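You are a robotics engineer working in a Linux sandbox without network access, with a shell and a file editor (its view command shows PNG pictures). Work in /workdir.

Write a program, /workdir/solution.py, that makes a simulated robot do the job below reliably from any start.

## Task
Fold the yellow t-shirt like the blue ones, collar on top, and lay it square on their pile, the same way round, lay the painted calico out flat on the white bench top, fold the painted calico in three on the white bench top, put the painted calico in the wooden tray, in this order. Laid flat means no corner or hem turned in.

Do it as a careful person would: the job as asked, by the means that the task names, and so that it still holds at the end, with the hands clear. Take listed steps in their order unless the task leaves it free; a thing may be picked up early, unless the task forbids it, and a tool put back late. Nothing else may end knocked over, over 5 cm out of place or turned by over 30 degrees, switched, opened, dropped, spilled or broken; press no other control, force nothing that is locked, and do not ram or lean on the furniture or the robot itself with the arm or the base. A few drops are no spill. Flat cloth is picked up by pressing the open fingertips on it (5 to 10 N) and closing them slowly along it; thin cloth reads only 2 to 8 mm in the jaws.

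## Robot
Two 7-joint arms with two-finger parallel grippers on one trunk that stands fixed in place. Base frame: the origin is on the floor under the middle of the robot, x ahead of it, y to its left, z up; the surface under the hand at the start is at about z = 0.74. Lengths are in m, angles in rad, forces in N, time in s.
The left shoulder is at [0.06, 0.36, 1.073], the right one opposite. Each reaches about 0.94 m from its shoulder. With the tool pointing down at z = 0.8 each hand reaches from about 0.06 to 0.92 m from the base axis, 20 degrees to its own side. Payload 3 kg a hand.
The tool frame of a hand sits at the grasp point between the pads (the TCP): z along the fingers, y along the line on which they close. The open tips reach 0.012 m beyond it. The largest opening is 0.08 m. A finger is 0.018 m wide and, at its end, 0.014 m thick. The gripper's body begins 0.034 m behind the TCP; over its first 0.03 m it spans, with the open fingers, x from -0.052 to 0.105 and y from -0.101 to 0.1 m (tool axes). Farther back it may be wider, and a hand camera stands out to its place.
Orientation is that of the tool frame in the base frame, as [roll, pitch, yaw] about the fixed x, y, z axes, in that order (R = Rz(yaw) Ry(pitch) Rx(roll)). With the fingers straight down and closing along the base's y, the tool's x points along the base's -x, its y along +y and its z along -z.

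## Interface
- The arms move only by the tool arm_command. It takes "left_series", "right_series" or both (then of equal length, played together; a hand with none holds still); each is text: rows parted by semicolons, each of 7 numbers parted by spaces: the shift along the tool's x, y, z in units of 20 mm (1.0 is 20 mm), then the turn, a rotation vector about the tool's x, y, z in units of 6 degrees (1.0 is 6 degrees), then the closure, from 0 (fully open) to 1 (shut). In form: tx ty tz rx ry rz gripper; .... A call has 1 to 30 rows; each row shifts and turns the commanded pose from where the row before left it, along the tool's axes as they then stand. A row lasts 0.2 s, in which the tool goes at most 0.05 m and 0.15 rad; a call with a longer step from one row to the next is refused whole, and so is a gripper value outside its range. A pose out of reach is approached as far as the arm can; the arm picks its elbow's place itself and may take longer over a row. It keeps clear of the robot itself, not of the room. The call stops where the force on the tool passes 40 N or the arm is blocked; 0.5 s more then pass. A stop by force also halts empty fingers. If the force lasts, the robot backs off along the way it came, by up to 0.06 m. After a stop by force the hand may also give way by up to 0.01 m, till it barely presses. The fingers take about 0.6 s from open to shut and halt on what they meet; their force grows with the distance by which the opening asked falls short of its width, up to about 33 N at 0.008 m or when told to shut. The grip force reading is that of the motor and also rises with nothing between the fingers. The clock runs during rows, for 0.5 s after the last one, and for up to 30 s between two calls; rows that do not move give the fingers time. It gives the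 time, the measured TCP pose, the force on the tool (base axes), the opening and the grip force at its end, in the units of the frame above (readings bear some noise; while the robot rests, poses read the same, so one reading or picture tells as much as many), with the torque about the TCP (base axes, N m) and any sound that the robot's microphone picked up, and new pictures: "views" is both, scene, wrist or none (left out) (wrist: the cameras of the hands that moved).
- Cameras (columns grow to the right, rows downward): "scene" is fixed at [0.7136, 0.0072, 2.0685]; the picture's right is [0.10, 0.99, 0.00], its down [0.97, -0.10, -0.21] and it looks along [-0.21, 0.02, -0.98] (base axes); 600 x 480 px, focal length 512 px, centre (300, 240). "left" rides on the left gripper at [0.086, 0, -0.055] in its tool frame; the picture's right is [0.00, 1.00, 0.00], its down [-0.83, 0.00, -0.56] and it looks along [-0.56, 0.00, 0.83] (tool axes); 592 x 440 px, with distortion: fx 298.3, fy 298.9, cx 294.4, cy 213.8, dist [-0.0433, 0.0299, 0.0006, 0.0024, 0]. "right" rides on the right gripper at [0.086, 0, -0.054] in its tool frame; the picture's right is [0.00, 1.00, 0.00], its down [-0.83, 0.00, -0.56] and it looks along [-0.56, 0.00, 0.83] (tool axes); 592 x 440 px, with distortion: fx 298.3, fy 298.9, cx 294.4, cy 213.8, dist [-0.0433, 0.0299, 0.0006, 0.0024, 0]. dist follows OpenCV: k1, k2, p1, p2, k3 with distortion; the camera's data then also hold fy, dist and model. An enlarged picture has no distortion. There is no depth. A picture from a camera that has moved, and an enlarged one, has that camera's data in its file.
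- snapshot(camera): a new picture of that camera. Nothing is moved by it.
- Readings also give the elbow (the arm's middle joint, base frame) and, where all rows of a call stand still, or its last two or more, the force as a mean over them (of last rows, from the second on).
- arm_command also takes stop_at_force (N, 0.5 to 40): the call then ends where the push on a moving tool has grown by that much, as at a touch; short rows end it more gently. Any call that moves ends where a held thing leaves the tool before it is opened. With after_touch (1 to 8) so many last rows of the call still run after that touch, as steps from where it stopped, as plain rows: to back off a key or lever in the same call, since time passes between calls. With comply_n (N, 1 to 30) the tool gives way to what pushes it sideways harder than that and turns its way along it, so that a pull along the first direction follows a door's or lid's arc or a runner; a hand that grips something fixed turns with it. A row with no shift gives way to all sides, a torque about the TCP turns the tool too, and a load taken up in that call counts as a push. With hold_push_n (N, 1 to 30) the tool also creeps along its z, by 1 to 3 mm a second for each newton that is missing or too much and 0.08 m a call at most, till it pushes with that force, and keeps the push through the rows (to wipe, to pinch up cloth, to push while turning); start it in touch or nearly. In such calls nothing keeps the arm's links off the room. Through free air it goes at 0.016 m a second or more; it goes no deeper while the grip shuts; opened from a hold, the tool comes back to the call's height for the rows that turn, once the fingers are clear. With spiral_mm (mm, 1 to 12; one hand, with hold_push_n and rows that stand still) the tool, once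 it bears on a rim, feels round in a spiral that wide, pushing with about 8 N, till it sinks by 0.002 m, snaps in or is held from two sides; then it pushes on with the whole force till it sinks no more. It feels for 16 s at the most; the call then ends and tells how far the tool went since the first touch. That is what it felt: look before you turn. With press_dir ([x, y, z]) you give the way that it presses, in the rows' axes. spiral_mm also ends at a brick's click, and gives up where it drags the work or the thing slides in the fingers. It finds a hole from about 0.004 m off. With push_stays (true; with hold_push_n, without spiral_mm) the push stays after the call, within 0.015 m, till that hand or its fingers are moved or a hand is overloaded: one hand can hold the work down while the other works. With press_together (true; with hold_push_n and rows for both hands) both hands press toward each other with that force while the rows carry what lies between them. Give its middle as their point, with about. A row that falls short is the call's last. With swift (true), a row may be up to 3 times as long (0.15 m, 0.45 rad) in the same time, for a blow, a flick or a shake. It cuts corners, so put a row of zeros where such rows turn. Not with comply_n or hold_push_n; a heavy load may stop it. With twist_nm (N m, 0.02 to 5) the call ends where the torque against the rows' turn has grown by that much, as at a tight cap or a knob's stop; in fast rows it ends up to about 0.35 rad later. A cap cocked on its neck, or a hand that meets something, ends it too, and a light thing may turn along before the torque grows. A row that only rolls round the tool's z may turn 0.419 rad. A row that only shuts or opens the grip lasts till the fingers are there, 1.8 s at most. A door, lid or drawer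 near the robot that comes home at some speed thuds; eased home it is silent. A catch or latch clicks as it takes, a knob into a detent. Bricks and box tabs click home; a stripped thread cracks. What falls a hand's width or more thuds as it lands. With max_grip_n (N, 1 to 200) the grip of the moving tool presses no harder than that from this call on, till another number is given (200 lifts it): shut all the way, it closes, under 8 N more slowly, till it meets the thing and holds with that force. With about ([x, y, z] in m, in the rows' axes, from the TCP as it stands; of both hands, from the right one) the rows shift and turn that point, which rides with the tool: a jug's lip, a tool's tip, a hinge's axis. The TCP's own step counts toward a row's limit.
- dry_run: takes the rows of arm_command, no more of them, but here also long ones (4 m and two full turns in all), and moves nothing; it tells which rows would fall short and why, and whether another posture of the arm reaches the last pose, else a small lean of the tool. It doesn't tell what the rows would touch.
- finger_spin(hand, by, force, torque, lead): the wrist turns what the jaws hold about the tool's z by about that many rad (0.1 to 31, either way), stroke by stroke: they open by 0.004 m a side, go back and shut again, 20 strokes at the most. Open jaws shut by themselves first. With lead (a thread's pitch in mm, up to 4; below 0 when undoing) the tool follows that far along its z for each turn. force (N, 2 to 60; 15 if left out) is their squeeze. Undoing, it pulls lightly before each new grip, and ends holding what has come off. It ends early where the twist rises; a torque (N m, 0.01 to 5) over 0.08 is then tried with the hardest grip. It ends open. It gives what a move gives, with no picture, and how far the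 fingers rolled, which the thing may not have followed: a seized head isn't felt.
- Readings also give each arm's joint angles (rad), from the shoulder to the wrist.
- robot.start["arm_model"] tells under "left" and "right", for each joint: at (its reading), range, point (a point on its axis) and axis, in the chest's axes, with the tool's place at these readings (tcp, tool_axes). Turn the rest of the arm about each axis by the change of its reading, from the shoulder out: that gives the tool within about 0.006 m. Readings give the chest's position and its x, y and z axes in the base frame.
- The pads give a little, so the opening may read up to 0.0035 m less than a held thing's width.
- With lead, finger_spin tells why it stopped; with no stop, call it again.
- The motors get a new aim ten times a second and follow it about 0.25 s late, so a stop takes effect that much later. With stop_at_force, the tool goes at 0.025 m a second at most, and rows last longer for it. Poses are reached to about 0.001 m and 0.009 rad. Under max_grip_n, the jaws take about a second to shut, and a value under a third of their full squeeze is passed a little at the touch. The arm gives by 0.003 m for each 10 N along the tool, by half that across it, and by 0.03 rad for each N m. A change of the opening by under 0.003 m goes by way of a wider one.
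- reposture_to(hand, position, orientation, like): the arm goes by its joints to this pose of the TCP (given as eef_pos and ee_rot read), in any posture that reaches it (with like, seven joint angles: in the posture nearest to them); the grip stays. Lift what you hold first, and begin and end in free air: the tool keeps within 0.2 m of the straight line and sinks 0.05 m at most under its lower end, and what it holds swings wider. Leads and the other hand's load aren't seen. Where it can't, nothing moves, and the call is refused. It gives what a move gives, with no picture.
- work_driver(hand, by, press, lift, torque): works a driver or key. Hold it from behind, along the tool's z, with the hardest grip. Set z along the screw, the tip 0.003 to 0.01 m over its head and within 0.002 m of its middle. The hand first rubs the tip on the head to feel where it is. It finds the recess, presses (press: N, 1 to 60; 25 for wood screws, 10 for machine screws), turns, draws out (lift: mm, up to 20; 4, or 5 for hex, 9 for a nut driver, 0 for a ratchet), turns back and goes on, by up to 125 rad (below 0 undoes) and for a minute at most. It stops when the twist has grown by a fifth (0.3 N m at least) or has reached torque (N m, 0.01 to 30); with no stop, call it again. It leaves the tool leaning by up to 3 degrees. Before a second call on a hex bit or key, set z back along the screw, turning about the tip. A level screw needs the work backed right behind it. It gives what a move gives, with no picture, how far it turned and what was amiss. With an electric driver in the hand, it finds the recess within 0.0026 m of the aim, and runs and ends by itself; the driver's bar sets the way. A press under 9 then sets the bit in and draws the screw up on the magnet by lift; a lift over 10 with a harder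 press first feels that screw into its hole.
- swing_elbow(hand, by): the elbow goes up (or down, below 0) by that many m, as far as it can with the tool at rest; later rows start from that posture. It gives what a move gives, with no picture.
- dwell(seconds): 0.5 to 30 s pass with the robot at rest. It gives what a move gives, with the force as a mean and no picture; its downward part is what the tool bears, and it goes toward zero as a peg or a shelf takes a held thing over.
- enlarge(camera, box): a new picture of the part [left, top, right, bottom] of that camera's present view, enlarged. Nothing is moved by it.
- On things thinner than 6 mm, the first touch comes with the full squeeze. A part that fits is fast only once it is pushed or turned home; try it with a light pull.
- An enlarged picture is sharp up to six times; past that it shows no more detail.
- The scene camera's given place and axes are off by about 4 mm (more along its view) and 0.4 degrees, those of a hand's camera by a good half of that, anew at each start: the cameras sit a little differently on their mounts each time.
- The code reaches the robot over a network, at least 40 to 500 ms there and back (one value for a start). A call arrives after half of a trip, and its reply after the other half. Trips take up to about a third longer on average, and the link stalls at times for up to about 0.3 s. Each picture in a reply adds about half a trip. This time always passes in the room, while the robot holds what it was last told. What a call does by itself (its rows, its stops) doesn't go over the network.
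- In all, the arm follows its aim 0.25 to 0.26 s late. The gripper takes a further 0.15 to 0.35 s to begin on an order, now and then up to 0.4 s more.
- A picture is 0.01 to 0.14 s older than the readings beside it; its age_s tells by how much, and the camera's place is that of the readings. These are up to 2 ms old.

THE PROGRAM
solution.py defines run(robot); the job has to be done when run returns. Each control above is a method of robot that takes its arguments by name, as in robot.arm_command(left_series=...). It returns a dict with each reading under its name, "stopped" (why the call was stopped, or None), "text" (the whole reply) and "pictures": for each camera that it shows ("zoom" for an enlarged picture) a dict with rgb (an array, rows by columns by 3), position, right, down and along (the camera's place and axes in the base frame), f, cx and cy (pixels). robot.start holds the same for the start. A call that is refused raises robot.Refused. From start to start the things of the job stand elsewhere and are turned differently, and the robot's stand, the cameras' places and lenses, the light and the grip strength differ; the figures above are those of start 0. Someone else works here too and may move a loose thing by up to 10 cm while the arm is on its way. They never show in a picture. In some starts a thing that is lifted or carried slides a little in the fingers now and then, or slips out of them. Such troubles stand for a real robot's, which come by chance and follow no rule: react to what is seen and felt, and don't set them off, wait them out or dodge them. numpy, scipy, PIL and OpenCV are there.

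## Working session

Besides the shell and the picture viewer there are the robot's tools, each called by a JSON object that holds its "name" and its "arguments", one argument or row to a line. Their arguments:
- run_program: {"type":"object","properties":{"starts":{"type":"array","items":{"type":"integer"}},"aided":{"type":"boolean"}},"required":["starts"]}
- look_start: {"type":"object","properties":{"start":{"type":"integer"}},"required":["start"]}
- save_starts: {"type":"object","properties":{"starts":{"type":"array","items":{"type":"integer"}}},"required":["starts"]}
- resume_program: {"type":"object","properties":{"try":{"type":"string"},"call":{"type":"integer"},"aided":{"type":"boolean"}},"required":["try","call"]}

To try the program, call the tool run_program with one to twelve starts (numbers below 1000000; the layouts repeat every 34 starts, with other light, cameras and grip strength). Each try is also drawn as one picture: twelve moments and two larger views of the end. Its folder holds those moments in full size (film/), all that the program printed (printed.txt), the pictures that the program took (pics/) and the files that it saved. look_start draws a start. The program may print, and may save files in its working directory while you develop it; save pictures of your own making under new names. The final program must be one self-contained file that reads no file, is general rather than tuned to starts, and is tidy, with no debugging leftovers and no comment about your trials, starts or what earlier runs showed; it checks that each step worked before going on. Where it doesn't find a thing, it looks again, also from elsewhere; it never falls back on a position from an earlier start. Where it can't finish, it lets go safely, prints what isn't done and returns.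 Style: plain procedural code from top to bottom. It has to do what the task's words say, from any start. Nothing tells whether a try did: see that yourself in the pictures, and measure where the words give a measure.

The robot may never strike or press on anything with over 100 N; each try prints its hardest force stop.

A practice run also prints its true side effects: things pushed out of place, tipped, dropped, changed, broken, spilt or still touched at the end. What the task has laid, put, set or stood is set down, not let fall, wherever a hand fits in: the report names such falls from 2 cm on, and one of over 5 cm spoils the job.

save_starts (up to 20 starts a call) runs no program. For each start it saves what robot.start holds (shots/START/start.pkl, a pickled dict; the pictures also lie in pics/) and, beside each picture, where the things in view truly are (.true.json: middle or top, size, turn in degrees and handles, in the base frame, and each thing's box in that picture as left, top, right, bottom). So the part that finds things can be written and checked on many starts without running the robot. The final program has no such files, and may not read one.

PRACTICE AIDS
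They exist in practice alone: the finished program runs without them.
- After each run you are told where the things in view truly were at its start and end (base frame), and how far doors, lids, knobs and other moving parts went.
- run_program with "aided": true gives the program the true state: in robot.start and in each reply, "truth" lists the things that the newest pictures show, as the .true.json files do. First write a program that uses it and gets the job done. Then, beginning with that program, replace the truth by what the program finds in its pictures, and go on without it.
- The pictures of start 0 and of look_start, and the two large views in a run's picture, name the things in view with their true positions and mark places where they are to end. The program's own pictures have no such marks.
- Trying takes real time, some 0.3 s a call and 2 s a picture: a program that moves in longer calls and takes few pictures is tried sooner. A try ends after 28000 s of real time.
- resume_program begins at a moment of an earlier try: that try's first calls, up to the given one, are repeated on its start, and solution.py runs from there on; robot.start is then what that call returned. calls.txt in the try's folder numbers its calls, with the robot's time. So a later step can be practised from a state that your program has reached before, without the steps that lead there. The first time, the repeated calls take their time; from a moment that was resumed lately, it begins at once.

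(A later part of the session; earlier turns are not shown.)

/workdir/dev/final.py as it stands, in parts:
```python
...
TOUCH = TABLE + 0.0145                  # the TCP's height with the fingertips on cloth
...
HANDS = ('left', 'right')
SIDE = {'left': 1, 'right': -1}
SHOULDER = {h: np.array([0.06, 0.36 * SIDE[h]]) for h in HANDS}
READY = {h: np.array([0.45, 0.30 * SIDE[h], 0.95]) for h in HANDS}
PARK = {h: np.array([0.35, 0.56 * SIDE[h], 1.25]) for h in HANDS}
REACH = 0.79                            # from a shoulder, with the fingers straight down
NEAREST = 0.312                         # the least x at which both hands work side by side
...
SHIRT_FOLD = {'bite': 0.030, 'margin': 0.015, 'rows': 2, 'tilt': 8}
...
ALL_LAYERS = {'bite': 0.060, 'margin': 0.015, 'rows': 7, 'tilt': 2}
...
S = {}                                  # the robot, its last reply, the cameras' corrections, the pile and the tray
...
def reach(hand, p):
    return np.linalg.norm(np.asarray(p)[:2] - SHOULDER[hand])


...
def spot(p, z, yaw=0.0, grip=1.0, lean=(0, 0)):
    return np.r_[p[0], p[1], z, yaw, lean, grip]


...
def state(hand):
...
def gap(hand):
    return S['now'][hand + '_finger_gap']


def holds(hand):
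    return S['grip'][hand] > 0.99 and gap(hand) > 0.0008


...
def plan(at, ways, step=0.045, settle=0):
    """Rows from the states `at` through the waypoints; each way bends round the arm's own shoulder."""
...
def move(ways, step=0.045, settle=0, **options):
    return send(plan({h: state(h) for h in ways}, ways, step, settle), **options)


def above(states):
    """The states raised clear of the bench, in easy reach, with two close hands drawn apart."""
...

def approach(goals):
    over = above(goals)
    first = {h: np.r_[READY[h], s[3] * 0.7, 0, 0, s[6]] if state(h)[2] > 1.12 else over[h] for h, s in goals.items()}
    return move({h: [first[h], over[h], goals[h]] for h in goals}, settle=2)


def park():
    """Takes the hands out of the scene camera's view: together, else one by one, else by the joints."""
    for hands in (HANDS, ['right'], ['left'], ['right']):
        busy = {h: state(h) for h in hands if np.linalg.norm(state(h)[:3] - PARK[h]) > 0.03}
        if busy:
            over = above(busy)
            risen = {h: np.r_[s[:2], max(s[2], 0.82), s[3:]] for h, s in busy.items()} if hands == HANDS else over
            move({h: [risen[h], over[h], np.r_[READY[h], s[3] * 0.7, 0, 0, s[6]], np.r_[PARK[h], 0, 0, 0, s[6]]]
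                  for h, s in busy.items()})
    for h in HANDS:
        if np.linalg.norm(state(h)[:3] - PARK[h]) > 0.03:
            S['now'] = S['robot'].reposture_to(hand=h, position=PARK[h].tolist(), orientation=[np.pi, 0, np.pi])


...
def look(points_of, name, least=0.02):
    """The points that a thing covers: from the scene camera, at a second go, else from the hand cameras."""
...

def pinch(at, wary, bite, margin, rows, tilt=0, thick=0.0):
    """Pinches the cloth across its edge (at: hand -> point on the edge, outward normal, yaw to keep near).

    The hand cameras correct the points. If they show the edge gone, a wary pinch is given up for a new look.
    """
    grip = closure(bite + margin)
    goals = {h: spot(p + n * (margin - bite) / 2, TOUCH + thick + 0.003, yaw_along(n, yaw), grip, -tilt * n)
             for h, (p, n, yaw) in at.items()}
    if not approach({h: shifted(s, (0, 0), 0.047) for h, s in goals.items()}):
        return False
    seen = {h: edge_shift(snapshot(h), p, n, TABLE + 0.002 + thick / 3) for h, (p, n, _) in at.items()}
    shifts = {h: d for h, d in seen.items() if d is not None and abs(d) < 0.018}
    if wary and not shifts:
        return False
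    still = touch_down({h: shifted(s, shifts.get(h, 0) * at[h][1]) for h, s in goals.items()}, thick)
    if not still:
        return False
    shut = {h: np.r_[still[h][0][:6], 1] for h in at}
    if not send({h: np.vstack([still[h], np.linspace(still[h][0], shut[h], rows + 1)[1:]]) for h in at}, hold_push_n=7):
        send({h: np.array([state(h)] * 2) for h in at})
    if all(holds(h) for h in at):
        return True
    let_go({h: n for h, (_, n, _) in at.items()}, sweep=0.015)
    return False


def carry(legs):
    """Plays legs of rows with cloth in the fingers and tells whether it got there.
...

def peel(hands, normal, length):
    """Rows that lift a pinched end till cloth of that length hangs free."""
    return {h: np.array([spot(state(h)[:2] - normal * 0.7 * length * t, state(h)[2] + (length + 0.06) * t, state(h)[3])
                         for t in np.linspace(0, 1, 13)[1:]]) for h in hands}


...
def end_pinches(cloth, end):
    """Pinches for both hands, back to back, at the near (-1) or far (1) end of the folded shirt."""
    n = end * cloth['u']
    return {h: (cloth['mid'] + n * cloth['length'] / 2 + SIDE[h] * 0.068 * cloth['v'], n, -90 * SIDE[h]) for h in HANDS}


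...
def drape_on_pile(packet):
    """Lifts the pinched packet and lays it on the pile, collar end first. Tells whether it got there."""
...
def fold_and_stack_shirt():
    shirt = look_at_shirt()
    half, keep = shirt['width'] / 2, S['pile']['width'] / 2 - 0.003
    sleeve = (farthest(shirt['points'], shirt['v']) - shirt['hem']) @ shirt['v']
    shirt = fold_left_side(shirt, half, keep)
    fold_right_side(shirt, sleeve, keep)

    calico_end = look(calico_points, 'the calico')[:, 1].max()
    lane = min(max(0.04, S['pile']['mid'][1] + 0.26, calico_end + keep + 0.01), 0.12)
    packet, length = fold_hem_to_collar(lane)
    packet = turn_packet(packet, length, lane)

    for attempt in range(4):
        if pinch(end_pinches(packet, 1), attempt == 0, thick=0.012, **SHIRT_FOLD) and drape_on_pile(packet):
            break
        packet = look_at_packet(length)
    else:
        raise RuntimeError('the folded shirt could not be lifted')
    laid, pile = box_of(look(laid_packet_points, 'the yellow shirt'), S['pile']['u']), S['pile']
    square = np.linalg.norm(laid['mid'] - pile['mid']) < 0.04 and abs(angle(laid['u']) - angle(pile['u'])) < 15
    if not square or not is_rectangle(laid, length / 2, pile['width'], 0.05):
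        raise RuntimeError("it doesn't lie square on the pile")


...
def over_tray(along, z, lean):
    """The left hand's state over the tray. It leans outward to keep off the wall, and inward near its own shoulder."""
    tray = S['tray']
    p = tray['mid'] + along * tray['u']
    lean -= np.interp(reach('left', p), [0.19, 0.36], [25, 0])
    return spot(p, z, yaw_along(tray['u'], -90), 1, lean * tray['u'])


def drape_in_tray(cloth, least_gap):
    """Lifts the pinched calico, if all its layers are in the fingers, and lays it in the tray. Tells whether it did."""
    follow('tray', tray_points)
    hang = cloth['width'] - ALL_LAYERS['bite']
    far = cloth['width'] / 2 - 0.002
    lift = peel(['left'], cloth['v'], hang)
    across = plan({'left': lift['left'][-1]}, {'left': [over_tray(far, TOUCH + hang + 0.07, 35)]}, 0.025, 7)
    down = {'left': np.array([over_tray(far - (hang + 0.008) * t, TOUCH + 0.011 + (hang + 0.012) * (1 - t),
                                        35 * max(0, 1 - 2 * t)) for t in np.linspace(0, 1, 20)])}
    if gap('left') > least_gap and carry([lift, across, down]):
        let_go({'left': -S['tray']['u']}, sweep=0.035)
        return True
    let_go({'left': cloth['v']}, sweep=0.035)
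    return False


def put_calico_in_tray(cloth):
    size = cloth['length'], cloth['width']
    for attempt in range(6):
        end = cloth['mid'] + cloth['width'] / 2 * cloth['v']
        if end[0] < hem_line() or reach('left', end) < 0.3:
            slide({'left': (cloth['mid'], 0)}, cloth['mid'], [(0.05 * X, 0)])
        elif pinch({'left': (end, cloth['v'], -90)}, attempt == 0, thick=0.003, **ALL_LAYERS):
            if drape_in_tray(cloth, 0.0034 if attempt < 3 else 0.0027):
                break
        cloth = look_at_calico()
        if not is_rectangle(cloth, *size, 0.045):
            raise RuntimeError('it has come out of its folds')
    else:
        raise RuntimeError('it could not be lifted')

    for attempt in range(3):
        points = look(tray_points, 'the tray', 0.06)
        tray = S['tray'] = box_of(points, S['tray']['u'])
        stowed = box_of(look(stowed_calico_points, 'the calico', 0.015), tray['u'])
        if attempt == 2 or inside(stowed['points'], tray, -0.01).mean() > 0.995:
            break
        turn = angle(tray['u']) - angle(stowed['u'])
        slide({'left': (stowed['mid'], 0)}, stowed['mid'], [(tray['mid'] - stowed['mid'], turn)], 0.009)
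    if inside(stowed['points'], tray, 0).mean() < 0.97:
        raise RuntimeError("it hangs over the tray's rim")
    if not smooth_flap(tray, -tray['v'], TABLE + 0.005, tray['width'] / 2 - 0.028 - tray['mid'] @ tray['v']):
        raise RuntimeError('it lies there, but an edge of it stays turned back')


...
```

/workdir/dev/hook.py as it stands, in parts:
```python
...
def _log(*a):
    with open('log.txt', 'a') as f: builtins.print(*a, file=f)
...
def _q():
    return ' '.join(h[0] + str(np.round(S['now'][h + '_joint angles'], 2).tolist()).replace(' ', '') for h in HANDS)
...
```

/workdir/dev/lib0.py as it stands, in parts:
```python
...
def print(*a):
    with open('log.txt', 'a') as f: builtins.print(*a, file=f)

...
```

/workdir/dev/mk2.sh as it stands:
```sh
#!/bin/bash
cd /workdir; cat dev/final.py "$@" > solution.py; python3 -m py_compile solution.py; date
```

View /workdir/v1.png

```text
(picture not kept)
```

```bash
cd /workdir
ls runs | tail -3; diff <(sed -n '1,$p' dev/final_022.py) dev/final.py | head -120; python3 - <<'E'
import re,glob,numpy as np
for f in sorted(glob.glob('/workdir/runs/028_*/q.txt')):
    L=open(f).read().split('\n')[:-1]
    q={h:np.array([eval(re.search(h+r'(\[.*?\])',l).group(1)) for l in L]) for h in 'lr'}
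    print(f[-13:-6],*[f"{h} q1 {q[h][:,0].min():.2f}..{q[h][:,0].max():.2f} q3 {q[h][:,2].min():.2f}..{q[h][:,2].max():.2f} end {q[h][-1][:3]}" for h in 'lr'])
E
```

```text
028_start5
028_start6
028_start8
33a34,39
> # Strokes of the opening fingers, a row each: the part of the sweep that is done, and the rise.
> LOW_STROKE = ((0, 0.0005), (0, 0.001), (0, 0.0015), (0, 0.002), (0.33, 0.003), (0.66, 0.004), (1, 0.008),
>               (1.2, 0.025), (1.2, 0.06))
> HIGH_STROKE = ((0, 0.0005), (0, 0.003), (0, 0.0055), (0, 0.008), (0.25, 0.008), (0.5, 0.008), (0.75, 0.008),
>                (1, 0.01), (1.1, 0.023), (1.1, 0.06))
> 
431c437
<         if -0.12 < warm[beyond].min() and warm[beyond].max() < 0.16 + 0.2 * drop and abs(red[beyond]).max() < 0.25:
---
>         if -0.12 < warm[beyond].min() and warm[beyond].max() < 0.13 + 0.6 * drop and abs(red[beyond]).max() < 0.25:
510c516
< def let_go(ahead, opening=0.03, sweep=0.025):
---
> def let_go(ahead, sweep=0.025, stroke=LOW_STROKE):
512,514c518
<     stroke = ((0, 0.0005), (0, 0.001), (0, 0.0015), (0, 0.002), (0.33, 0.003), (0.66, 0.004), (1, 0.008),
<               (1.2, 0.025), (1.2, 0.06))
<     send({h: np.array([shifted(np.r_[state(h)[:6], closure(opening)], d * sweep * part, rise) for part, rise in stroke])
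---
>     send({h: np.array([shifted(np.r_[state(h)[:6], closure(0.03)], d * sweep * part, rise) for part, rise in stroke])
564c568
< def fold_over(at, normal, flaps, land, sweep=0.025, rows=14):
---
> def fold_over(at, normal, flaps, land, sweep=0.025, stroke=LOW_STROKE, rows=14):
581c585
<         let_go(ahead, sweep=sweep)
---
>         let_go(ahead, sweep, stroke)
583c587
<         let_go({h: n for h, (_, n, _) in at.items()}, sweep=sweep)
---
>         let_go({h: n for h, (_, n, _) in at.items()})
865c869,898
<         fold_over(at, n, flaps, 0.006 if end == 1 else 0.004, sweep=0.035)
---
>         if end == 1:        # the fingers have to clear the first crease, or they drag the whole packet along
>             fold_over(at, n, flaps, 0.006, 0.055, HIGH_STROKE)
>         else:
>             fold_over(at, n, flaps, 0.004, 0.035)
> 
> 
> def curled_edge(cloth, floor):
>     """Where paint shows on the folded calico: there its top flap is turned back."""
>     (x0, y0), (x1, y1) = cloth['points'].min(0) - 0.03, cloth['points'].max(0) + 0.03
>     view = top_view([enlarged(snapshot('scene'), (x0, x1, y0, y1))], (x0, x1, y0, y1), floor + 0.008)
>     paint = morph(view['ok'] & inside(view['xy'], cloth, 0.015) & (view['red'] < -0.15), cv2.MORPH_OPEN, 3)
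>     return view['xy'][paint & ~inside(view['xy'], S['pile'], 0.02)]
> 
> 
> def smooth_flap(cloth, toward, floor, limit=np.inf):
>     """Strokes a turned-back edge of the top flap over again, no farther than `limit`. Tells whether it lies flat."""
>     along = perp(toward)
>     for height in (0.017, 0.014, 0.011, None):
>         paint = curled_edge(cloth, floor)
>         if area(paint) < 0.0002 or height is None:
>             return area(paint) < 0.0002
>         first = np.percentile(paint @ toward, 5) - 0.04
>         places = [first * toward + (np.mean(paint @ along) + d) * along for d in np.linspace(-0.15, 0.15, 61)]
>         easy = [p for p in places if 0.3 < reach('left', p) < REACH + 0.01] or places
>         p = min(easy, key=lambda p: np.linalg.norm(p - places[30]))
>         s = spot(p, floor + 0.012 + height, yaw_along(along, -90), 0)
>         stroke = min(0.1, limit - first) * toward
>         if approach({'left': shifted(s, (0, 0), 0.03)}):
>             move({'left': [s, shifted(s, stroke), shifted(s, stroke, 0.03)]}, step=0.012)
>         park()
875c908
<             fold_calico_end(cloth, 1, cloth['length'] / 2 + 0.009, attempt == 1)
---
>             fold_calico_end(cloth, 1, cloth['length'] / 2 + 0.003, attempt == 1)
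877c910,911
<             return cloth
---
>             smooth_flap(cloth, -cloth['u'], TABLE)
>             return look_at_calico()
927,931c961,964
<         if inside(stowed['points'], tray, -0.01).mean() > 0.995:
<             return
<         if attempt < 2:
<             turn = angle(tray['u']) - angle(stowed['u'])
<             slide({'left': (stowed['mid'], 0)}, stowed['mid'], [(tray['mid'] - stowed['mid'], turn)], 0.009)
---
>         if attempt == 2 or inside(stowed['points'], tray, -0.01).mean() > 0.995:
>             break
>         turn = angle(tray['u']) - angle(stowed['u'])
>         slide({'left': (stowed['mid'], 0)}, stowed['mid'], [(tray['mid'] - stowed['mid'], turn)], 0.009)
933a967,968
>     if not smooth_flap(tray, -tray['v'], TABLE + 0.005, tray['width'] / 2 - 0.028 - tray['mid'] @ tray['v']):
>         raise RuntimeError('it lies there, but an edge of it stays turned back')
_start0 l q1 -0.33..1.54 q3 -2.48..0.25 end [ 1.39  0.95 -2.48] r q1 -0.17..1.04 q3 -0.58..0.18 end [ 0.34 -0.83 -0.58]
start11 l q1 -0.79..0.83 q3 -0.43..0.41 end [-0.79 -0.63  0.13] r q1 -0.15..1.03 q3 -0.57..0.16 end [ 0.33 -0.83 -0.57]
start18 l q1 -0.70..0.61 q3 -0.34..0.65 end [-0.54 -0.63 -0.05] r q1 -0.09..1.08 q3 -0.56..0.14 end [ 0.27 -0.79 -0.55]
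start20 l q1 -0.79..0.60 q3 -0.34..0.63 end [-0.79 -0.64  0.13] r q1 -0.17..1.07 q3 -0.49..0.20 end [ 0.16 -0.76 -0.49]
start22 l q1 -0.46..0.96 q3 -0.46..0.46 end [-0.37 -0.64 -0.17] r q1 -0.17..1.00 q3 -0.54..0.18 end [ 0.24 -0.8  -0.54]
start27 l q1 -0.70..0.71 q3 -0.36..0.38 end [-0.7  -0.64  0.07] r q1 -0.15..0.99 q3 -0.52..0.17 end [ 0.2  -0.78 -0.52]
start32 l q1 -0.84..0.56 q3 -0.30..0.39 end [-0.84 -0.64  0.16] r q1 -0.14..1.07 q3 -0.52..0.17 end [ 0.21 -0.8  -0.51]
start33 l q1 -1.05..0.55 q3 -0.31..0.56 end [-1.05 -0.68  0.3 ] r q1 -0.06..1.07 q3 -0.55..0.11 end [ 0.27 -0.79 -0.55]
_start4 l q1 -0.74..0.62 q3 -0.38..0.34 end [-0.74 -0.63  0.1 ] r q1 -0.11..1.10 q3 -0.56..0.12 end [ 0.31 -0.83 -0.56]
_start5 l q1 -0.77..0.71 q3 -0.32..0.71 end [-0.77 -0.64  0.11] r q1 -0.10..1.00 q3 -0.55..0.14 end [ 0.27 -0.81 -0.55]
_start6 l q1 -0.83..0.62 q3 -0.33..0.53 end [-0.83 -0.64  0.16] r q1 -0.05..1.07 q3 -0.55..0.14 end [ 0.26 -0.78 -0.55]
_start8 l q1 -1.01..0.58 q3 -0.38..0.53 end [-1.01 -0.67  0.28] r q1 -0.15..0.99 q3 -0.45..0.25 end [ 0.09 -0.75 -0.45]
```

```bash
cd /workdir; python3 - <<'E'
p='dev/final.py'; s=open(p).read()
def rep(a,b,n=1):
    global s
    assert s.count(a)==n,(a,s.count(a)); s=s.replace(a,b)
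rep('''READY = {h: np.array([0.45, 0.30 * SIDE[h], 0.95]) for h in HANDS}
''','')
rep('''def approach(goals):
    over = above(goals)
    first = {h: np.r_[READY[h], s[3] * 0.7, 0, 0, s[6]] if state(h)[2] > 1.12 else over[h] for h, s in goals.items()}
''','''def ready(hand, s, x=0.45):
    """The waypoint between the parking place and the state s."""
    return spot((x, 0.30 * SIDE[hand]), 0.95, 0.7 * s[3], s[6])


def approach(goals):
    """For a far goal a parked arm first reaches straight out, or its shoulder may wind up to the joint's end."""
    over = above(goals)
    first = {h: ready(h, s, 0.45 if reach(h, s) < 0.5 else 0.7) if state(h)[2] > 1.12 else over[h]
             for h, s in goals.items()}
''')
rep('''    """Takes the hands out of the scene camera's view: together, else one by one, else by the joints."""''',
'''    """Takes the hands out of the scene camera's view, together or one by one, and brings the elbows back up."""''')
rep('''            move({h: [risen[h], over[h], np.r_[READY[h], s[3] * 0.7, 0, 0, s[6]], np.r_[PARK[h], 0, 0, 0, s[6]]]
                  for h, s in busy.items()})
    for h in HANDS:
        if np.linalg.norm(state(h)[:3] - PARK[h]) > 0.03:
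            S['now'] = S['robot'].reposture_to(hand=h, position=PARK[h].tolist(), orientation=[np.pi, 0, np.pi])
''','''            move({h: [risen[h], over[h], ready(h, s), np.r_[PARK[h], 0, 0, 0, s[6]]] for h, s in busy.items()})
    for h in HANDS:
        if np.linalg.norm(state(h)[:3] - PARK[h]) > 0.03 or abs(S['now'][h + '_joint angles'][2]) > 1.0:
            S['now'] = S['robot'].reposture_to(hand=h, position=PARK[h].tolist(), orientation=[np.pi, 0, np.pi],
                                               like=ELBOW_UP)
''')
rep('''REACH = 0.79 ''','''ELBOW_UP = [-0.6, -0.62, 0.0, 2.2, 0.0, 1.57, -0.6]     # an arm's joints when it is parked
REACH = 0.79 ''')
rep('''def pinch(at, wary, bite, margin, rows, tilt=0, thick=0.0):''','''def pinch(at, wary, bite, margin, rows, tilt=0, thick=0.0, least_gap=0.0):''')
rep('''    The hand cameras correct the points. If they show the edge gone, a wary pinch is given up for a new look.
''','''    The hand cameras correct the points. If they show the edge gone, a wary pinch is given up for a new look.
    A pinch that has missed the cloth, or some of its layers (least_gap), is let go again.
''')
rep('''    if all(holds(h) for h in at):
        return True
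    let_go''','''    if all(holds(h) and gap(h) > least_gap for h in at):
        return True
    let_go''')
rep('''def peel(hands, normal, length):
    """Rows that lift a pinched end till cloth of that length hangs free."""
    return {h: np.array([spot(state(h)[:2] - normal * 0.7 * length * t, state(h)[2] + (length + 0.06) * t, state(h)[3])
                         for t in np.linspace(0, 1, 13)[1:]]) for h in hands}
''','''def peel(hands, normal, length, ahead=0.7, lean=0):
    """Rows that lift a pinched end, while moving that part of the length ahead, till the cloth hangs free."""
    at = {h: state(h) for h in hands}
    return {h: np.array([spot(s[:2] - normal * length * min(ahead, ahead * 1.15 * t), s[2] + (length + 0.06) * t, s[3],
                              1, normal * lean * min(1, 1.6 * t)) for t in np.linspace(0, 1, 15)[1:]])
            for h, s in at.items()}
''')
rep('''    for attempt in range(4):
        if pinch(end_pinches(packet, 1), attempt == 0, thick=0.012, **SHIRT_FOLD) and drape_on_pile(packet):
            break
''','''    for attempt in range(5):
        held = pinch(end_pinches(packet, 1), attempt == 0, thick=0.012, least_gap=0.0045 * (attempt < 3), **SHIRT_FOLD)
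        if held and drape_on_pile(packet):
            break
''')
rep('''def drape_in_tray(cloth, least_gap):
    """Lifts the pinched calico, if all its layers are in the fingers, and lays it in the tray. Tells whether it did."""
''','''def drape_in_tray(cloth):
    """Lifts the pinched calico and lays it in the tray, far end first. Tells whether it got there."""
''')
rep('''    lift = peel(['left'], cloth['v'], hang)
    across = plan({'left': lift['left'][-1]}, {'left': [over_tray(far, TOUCH + hang + 0.07, 35)]}, 0.025, 7)
    down = {'left': np.array([over_tray(far - (hang + 0.008) * t, TOUCH + 0.011 + (hang + 0.012) * (1 - t),
                                        35 * max(0, 1 - 2 * t)) for t in np.linspace(0, 1, 20)])}
    if gap('left') > least_gap and carry([lift, across, down]):
''','''    lean = np.interp(reach('left', over_tray(far, 1, 0)), [0.66, 0.78], [0, 35])
    lift = peel(['left'], cloth['v'], hang, 1.1, 20)        # from past its far end, so that its sides don't curl under
    across = plan({'left': lift['left'][-1]}, {'left': [over_tray(far, TOUCH + hang + 0.07, lean)]}, 0.025, 7)
    down = {'left': np.array([over_tray(far - (hang + 0.008) * t, TOUCH + 0.011 + (hang + 0.012) * (1 - t),
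                                        lean * max(0, 1 - 2 * t)) for t in np.linspace(0, 1, 20)])}
    if carry([lift, across, down]):
''')
rep('''        elif pinch({'left': (end, cloth['v'], -90)}, attempt == 0, thick=0.003, **ALL_LAYERS):
            if drape_in_tray(cloth, 0.0034 if attempt < 3 else 0.0027):
                break
''','''        elif pinch({'left': (end, cloth['v'], -90)}, attempt == 0, thick=0.003,
                   least_gap=0.0034 if attempt < 3 else 0.0027, **ALL_LAYERS) and drape_in_tray(cloth):
            break
''')
open(p,'w').write(s)
E
cat >> dev/hook.py <<'E'
_run0 = run
def run(robot):
    rp = robot.reposture_to
    class R:
        def __getattr__(self, k): return getattr(robot, k)
        def reposture_to(self, **k):
            before = _q(); t = S['now']['clock']; r = rp(**k)
            _log('REPOSTURE', k['hand'], before, np.round(r[k['hand'] + '_joint angles'], 2).tolist(), round(r['clock'] - t, 1), r['stopped']); return r
    _run0(R())
E
grep -n READY dev/final.py; awk 'length>120' dev/final.py; bash dev/mk2.sh dev/hook.py
```

```text
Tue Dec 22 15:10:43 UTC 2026
```

{"name": "run_program", "arguments": {
  "starts": [2,25,16,24,14,26,1003,1009,1010,1012,1015,1017]
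}}

```text
start 2: the program ran to its end; ended at 145 s after 60 calls; force stops 0; side effects: none; picture: runs/029_start2/film.png
truly, at the start (base frame, m): yellow t-shirt middle [0.528, 0.02, 0.742]; painted calico middle [0.672, -0.416, 0.751]; white bench top top [0.597, 0.0, 0.74], turned -90.0 degrees; calico tray top [0.732, 0.457, 0.745], turned 2.0 degrees; folded blue t-shirt middle [0.397, -0.367, 0.771], turned -89.0 degrees; folded blue t-shirt middle [0.395, -0.364, 0.75], turned -92.0 degrees; wooden tray middle [0.732, 0.457, 0.752], turned 2.0 degrees
truly, at the end (base frame, m): yellow t-shirt middle [0.629, 0.038, 0.752]; painted calico middle [0.672, -0.416, 0.751]; white bench top top [0.597, 0.0, 0.74], turned -90.0 degrees; calico tray top [0.732, 0.457, 0.745], turned 2.0 degrees
Not done: fold the yellow shirt and lay it on the pile (it could not be turned round); lay the calico flat; fold the calico in three; put the calico in the tray

start 25: the program ran to its end; ended at 136 s after 60 calls; force stops 0; side effects: none; picture: runs/029_start25/film.png
truly, at the start (base frame, m): yellow t-shirt middle [0.561, 0.028, 0.742]; painted calico middle [0.722, -0.416, 0.751]; white bench top top [0.647, 0.0, 0.74], turned -90.0 degrees; calico tray top [0.517, 0.425, 0.745], turned 0.0 degrees; folded blue t-shirt middle [0.448, -0.338, 0.771], turned -90.0 degrees; folded blue t-shirt middle [0.447, -0.336, 0.75], turned -93.0 degrees; wooden tray middle [0.517, 0.425, 0.752], turned 0.0 degrees
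truly, at the end (base frame, m): yellow t-shirt middle [0.632, 0.041, 0.752]; painted calico middle [0.722, -0.416, 0.751]; white bench top top [0.647, 0.0, 0.74], turned -90.0 degrees; calico tray top [0.517, 0.425, 0.745], turned 0.0 degrees
Not done: fold the yellow shirt and lay it on the pile (it could not be turned round); lay the calico flat; fold the calico in three; put the calico in the tray

start 16: the program ran to its end; ended at 369 s after 148 calls; force stops 1, the hardest at 40 N; side effects: none; picture: runs/029_start16/film.png
truly, at the start (base frame, m): yellow t-shirt middle [0.578, 0.22, 0.742]; painted calico middle [0.744, -0.213, 0.741]; white bench top top [0.647, 0.2, 0.74], turned -90.0 degrees; calico tray top [0.511, 0.655, 0.745], turned 172.0 degrees; folded blue t-shirt middle [0.451, -0.187, 0.771], turned -88.0 degrees; folded blue t-shirt middle [0.45, -0.183, 0.75], turned -90.0 degrees; wooden tray middle [0.511, 0.655, 0.752], turned 172.0 degrees
truly, at the end (base frame, m): yellow t-shirt middle [0.446, -0.181, 0.795]; painted calico middle [0.515, 0.643, 0.752]; white bench top top [0.647, 0.2, 0.74], turned -90.0 degrees; calico tray top [0.511, 0.655, 0.745], turned 172.0 degrees
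Done.

start 24: the program ran to its end; ended at 173 s after 66 calls; force stops 0; side effects: none; picture: runs/029_start24/film.png
truly, at the start (base frame, m): yellow t-shirt middle [0.528, 0.07, 0.742]; painted calico middle [0.704, -0.391, 0.741]; white bench top top [0.597, 0.05, 0.74], turned -90.0 degrees; calico tray top [0.551, 0.478, 0.745], turned -167.0 degrees; folded blue t-shirt middle [0.409, -0.319, 0.771], turned -88.0 degrees; wooden tray middle [0.551, 0.478, 0.752], turned -167.0 degrees
truly, at the end (base frame, m): yellow t-shirt middle [0.633, 0.04, 0.752]; painted calico middle [0.704, -0.391, 0.741]; white bench top top [0.597, 0.05, 0.74], turned -90.0 degrees; calico tray top [0.551, 0.478, 0.745], turned -167.0 degrees
Not done: fold the yellow shirt and lay it on the pile (it could not be turned round); lay the calico flat; fold the calico in three; put the calico in the tray

start 14: the program ran to its end; ended at 135 s after 63 calls; force stops 0; side effects: none; picture: runs/029_start14/film.png
truly, at the start (base frame, m): yellow t-shirt middle [0.528, 0.07, 0.742]; painted calico middle [0.689, -0.356, 0.741]; white bench top top [0.597, 0.05, 0.74], turned -90.0 degrees; calico tray top [0.602, 0.513, 0.745], turned -180.0 degrees; folded blue t-shirt middle [0.402, -0.289, 0.771], turned -93.0 degrees; folded blue t-shirt middle [0.401, -0.288, 0.75], turned -95.0 degrees; wooden tray middle [0.602, 0.513, 0.752], turned -180.0 degrees
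truly, at the end (base frame, m): yellow t-shirt middle [0.62, 0.036, 0.751]; painted calico middle [0.689, -0.356, 0.741]; white bench top top [0.597, 0.05, 0.74], turned -90.0 degrees; calico tray top [0.602, 0.513, 0.745], turned -180.0 degrees
Not done: fold the yellow shirt and lay it on the pile (it could not be turned round); lay the calico flat; fold the calico in three; put the calico in the tray

start 26: the program ran to its end; ended at 153 s after 61 calls; force stops 0; side effects: none; picture: runs/029_start26/film.png
truly, at the start (base frame, m): yellow t-shirt middle [0.528, 0.07, 0.742]; painted calico middle [0.697, -0.376, 0.741]; white bench top top [0.597, 0.05, 0.74], turned -90.0 degrees; calico tray top [0.485, 0.492, 0.745], turned 18.0 degrees; folded blue t-shirt middle [0.405, -0.313, 0.771], turned -89.0 degrees; folded blue t-shirt middle [0.403, -0.31, 0.75], turned -91.0 degrees; wooden tray middle [0.485, 0.492, 0.752], turned 18.0 degrees
truly, at the end (base frame, m): yellow t-shirt middle [0.644, 0.036, 0.752]; painted calico middle [0.697, -0.376, 0.741]; white bench top top [0.597, 0.05, 0.74], turned -90.0 degrees; calico tray top [0.485, 0.492, 0.745], turned 18.0 degrees
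Not done: fold the yellow shirt and lay it on the pile (it could not be turned round); lay the calico flat; fold the calico in three; put the calico in the tray

start 1003: the program ran to its end; ended at 152 s after 61 calls; force stops 0; side effects: none; picture: runs/029_start1003/film.png
truly, at the start (base frame, m): yellow t-shirt middle [0.578, 0.12, 0.742]; painted calico middle [0.75, -0.325, 0.741]; white bench top top [0.647, 0.1, 0.74], turned -90.0 degrees; calico tray top [0.521, 0.565, 0.745], turned -172.0 degrees; folded blue t-shirt middle [0.453, -0.295, 0.771], turned -90.0 degrees; folded blue t-shirt middle [0.452, -0.292, 0.75], turned -92.0 degrees
truly, at the end (base frame, m): yellow t-shirt middle [0.632, 0.041, 0.752]; painted calico middle [0.75, -0.325, 0.741]; white bench top top [0.647, 0.1, 0.74], turned -90.0 degrees; calico tray top [0.521, 0.565, 0.745], turned -172.0 degrees
Not done: fold the yellow shirt and lay it on the pile (it could not be turned round); lay the calico flat; fold the calico in three; put the calico in the tray

start 1009: the program ran to its end; ended at 172 s after 66 calls; force stops 0; side effects: none; picture: runs/029_start1009/film.png
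truly, at the start (base frame, m): yellow t-shirt middle [0.478, 0.07, 0.742]; painted calico middle [0.657, -0.379, 0.741]; white bench top top [0.547, 0.05, 0.74], turned -90.0 degrees; calico tray top [0.474, 0.455, 0.745], turned -177.0 degrees; folded blue t-shirt middle [0.355, -0.3, 0.771], turned -85.0 degrees; folded blue t-shirt middle [0.356, -0.294, 0.75], turned -87.0 degrees; wooden tray middle [0.474, 0.455, 0.752], turned -177.0 degrees
truly, at the end (base frame, m): yellow t-shirt middle [0.62, 0.041, 0.752]; painted calico middle [0.657, -0.379, 0.741]; white bench top top [0.547, 0.05, 0.74], turned -90.0 degrees; calico tray top [0.474, 0.455, 0.745], turned -177.0 degrees
Not done: fold the yellow shirt and lay it on the pile (it could not be turned round); lay the calico flat; fold the calico in three; put the calico in the tray

start 1010: the program ran to its end; ended at 160 s after 61 calls; force stops 0; side effects: none; picture: runs/029_start1010/film.png
truly, at the start (base frame, m): yellow t-shirt middle [0.528, 0.07, 0.742]; painted calico middle [0.704, -0.391, 0.741]; white bench top top [0.597, 0.05, 0.74], turned -90.0 degrees; calico tray top [0.551, 0.478, 0.745], turned -167.0 degrees; folded blue t-shirt middle [0.409, -0.319, 0.771], turned -88.0 degrees; folded blue t-shirt middle [0.408, -0.315, 0.75], turned -90.0 degrees; wooden tray middle [0.551, 0.478, 0.752], turned -167.0 degrees
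truly, at the end (base frame, m): yellow t-shirt middle [0.626, 0.04, 0.752]; painted calico middle [0.704, -0.391, 0.741]; white bench top top [0.597, 0.05, 0.74], turned -90.0 degrees; calico tray top [0.551, 0.478, 0.745], turned -167.0 degrees
Not done: fold the yellow shirt and lay it on the pile (it could not be turned round); lay the calico flat; fold the calico in three; put the calico in the tray

start 1012: the program ran to its end; ended at 156 s after 61 calls; force stops 0; side effects: none; picture: runs/029_start1012/film.png
truly, at the start (base frame, m): yellow t-shirt middle [0.528, 0.07, 0.742]; painted calico middle [0.697, -0.376, 0.741]; white bench top top [0.597, 0.05, 0.74], turned -90.0 degrees; folded blue t-shirt middle [0.405, -0.313, 0.771], turned -89.0 degrees; folded blue t-shirt middle [0.403, -0.31, 0.75], turned -91.0 degrees; wooden tray middle [0.485, 0.492, 0.752], turned 18.0 degrees
truly, at the end (base frame, m): yellow t-shirt middle [0.625, 0.042, 0.752]; painted calico middle [0.697, -0.376, 0.741]; white bench top top [0.597, 0.05, 0.74], turned -90.0 degrees; calico tray top [0.485, 0.492, 0.745], turned 18.0 degrees
Not done: fold the yellow shirt and lay it on the pile (it could not be turned round); lay the calico flat; fold the calico in three; put the calico in the tray

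start 1015: the program ran to its end; ended at 155 s after 62 calls; force stops 0; side effects: none; picture: runs/029_start1015/film.png
truly, at the start (base frame, m): yellow t-shirt middle [0.552, 0.193, 0.742]; painted calico middle [0.742, -0.236, 0.741]; white bench top top [0.647, 0.15, 0.74], turned -90.0 degrees; calico tray top [0.517, 0.575, 0.745], turned 0.0 degrees; folded blue t-shirt middle [0.452, -0.219, 0.771], turned -87.0 degrees; folded blue t-shirt middle [0.452, -0.214, 0.75], turned -89.0 degrees; wooden tray middle [0.517, 0.575, 0.752], turned 0.0 degrees
truly, at the end (base frame, m): yellow t-shirt middle [0.628, 0.074, 0.752]; painted calico middle [0.742, -0.236, 0.741]; white bench top top [0.647, 0.15, 0.74], turned -90.0 degrees; calico tray top [0.517, 0.575, 0.745], turned 0.0 degrees
Not done: fold the yellow shirt and lay it on the pile (it could not be turned round); lay the calico flat; fold the calico in three; put the calico in the tray

start 1017: the program ran to its end; ended at 176 s after 61 calls; force stops 0; side effects: none; picture: runs/029_start1017/film.png
truly, at the start (base frame, m): yellow t-shirt middle [0.578, 0.07, 0.742]; painted calico middle [0.78, -0.37, 0.741]; white bench top top [0.647, 0.05, 0.74], turned -90.0 degrees; calico tray top [0.542, 0.486, 0.745], turned 14.0 degrees; folded blue t-shirt middle [0.45, -0.356, 0.771], turned -89.0 degrees; folded blue t-shirt middle [0.448, -0.352, 0.75], turned -91.0 degrees; wooden tray middle [0.542, 0.486, 0.752], turned 14.0 degrees
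truly, at the end (base frame, m): yellow t-shirt middle [0.621, 0.043, 0.752]; painted calico middle [0.78, -0.37, 0.741]; white bench top top [0.647, 0.05, 0.74], turned -90.0 degrees; calico tray top [0.542, 0.486, 0.745], turned 14.0 degrees
Not done: fold the yellow shirt and lay it on the pile (it could not be turned round); lay the calico flat; fold the calico in three; put the calico in the tray
```

```bash
cd /workdir && ls runs | tail -15 && cat dev/sum.sh && cat dev/mk2.sh && cat dev/hook.py
```

```text
028_start5
028_start6
028_start8
029_start1003
029_start1009
029_start1010
029_start1012
029_start1015
029_start1017
029_start14
029_start16
029_start2
029_start24
029_start25
029_start26
#!/bin/bash
# sum.sh run starts : compact summary of hook logs
r=$1; shift
for s in "$@"; do f=runs/${r}_start$s/log.txt; echo "== $s $(grep variant $f | cut -c9- | tr -d "'{}:")"; grep -E '^!' $f | cut -c1-170
echo "  " $(grep -E '^pinch|^carry' $f | sed -E 's/\([-0-9.]+,[-0-9.]+,0.([0-9]+) g([0-9.]+)\/[0-9]+\)/\2/g; s/pinch t[0-9]+/|/; s/carry t[0-9]+/>/')
echo "  " $(grep -E 'look (pile|laid)' $f | cut -d' ' -f2-6)
echo "  " $(grep -E 'look (calico|stowed)' $f | tail -n +2 | cut -d' ' -f5-7 | sed -E 's/0\././g; s/$/ |/'); done
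#!/bin/bash
cd /workdir; cat dev/final.py "$@" > solution.py; python3 -m py_compile solution.py; date


# ---- development logging
import builtins, time as _time
_t0 = _time.time()
def _log(*a):
    with open('log.txt', 'a') as f: builtins.print(*a, file=f)
def _hands():
    r = S['now']
    return f"t{r['clock']:.0f} " + ' '.join(f"{h[0]}({r[h+'_eef_pos'][0]:.3f},{r[h+'_eef_pos'][1]:.3f},{r[h+'_eef_pos'][2]:.4f} g{r[h+'_finger_gap']*1000:.1f}/{r[h+'_grip_force']:.0f})" for h in HANDS if r[h+'_eef_pos'][2] < 1.2)
def _q():
    return ' '.join(h[0] + str(np.round(S['now'][h + '_joint angles'], 2).tolist()).replace(' ', '') for h in HANDS)
def _wrap(name, after):
    f = globals()[name]
    def g(*a, **k):
        r = f(*a, **k); after(r, *a, **k); return r
    globals()[name] = g
def _sent(r, *a, **k):
    for l in S['now']['text'].split('\n'):
        if '(row' in l and 'short' in l or 'would meet' in l: _log('!REACH', l[:5], l[l.find('(row'):][:110])
    if not r: _log('!SEND', str(S['now']['stopped'])[:90], _hands())
    with open('q.txt', 'a') as f: builtins.print(_hands(), _q(), file=f)
def _looked(r, f, *a, **k):
    try:
        b = box_of(r, Y if f is calico_points else long_axis(r, X) if f is tray_points else X)
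        _log('look', f.__name__[:-7], f"({b['mid'][0]:.3f},{b['mid'][1]:.3f}) a{angle(b['u']):.1f} L{b['length']:.3f}/{np.ptp(r @ b['u']):.3f} W{b['width']:.3f}/{np.ptp(r @ b['v']):.3f} A{area(r):.4f}")
    except Exception as e: _log('look', e)
_wrap('send', _sent); _wrap('look', _looked)
_wrap('pinch', lambda r, *a, **k: _log('pinch' if r else '!PINCH', _hands()))
_wrap('carry', lambda r, *a, **k: _log('carry' if r else '!CARRY', _hands()))
_wrap('edge_shift', lambda r, pic, *a, **k: _log('edge', pic['camera'][0], None if r is None else round(r * 1000)))
_wrap('press_along', lambda r, *a, **k: _log('press', _hands()))
_wrap('hand_survey', lambda r: _log('!HAND SURVEY'))
_wrap('follow', lambda r, key, f: _log('follow', np.round(S[key]['mid'], 3)))
_wrap('calibrate_cameras', lambda r: _log('warp', np.round(S['warp'].ravel(), 4), {k: np.round(v, 2).tolist() for k, v in S['white'].items()}))
_wrap('run', lambda r, robot: _log('end', _hands(), round(_time.time() - _t0)))
_wrap('curled_edge', lambda r, *a: _log('curl' if area(r) < 2e-4 else '!CURL', round(area(r) * 1e4, 1)))
_run0 = run
def run(robot):
    rp = robot.reposture_to
    class R:
        def __getattr__(self, k): return getattr(robot, k)
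        def reposture_to(self, **k):
            before = _q(); t = S['now']['clock']; r = rp(**k)
            _log('REPOSTURE', k['hand'], before, np.round(r[k['hand'] + '_joint angles'], 2).tolist(), round(r['clock'] - t, 1), r['stopped']); return r
    _run0(R())
```

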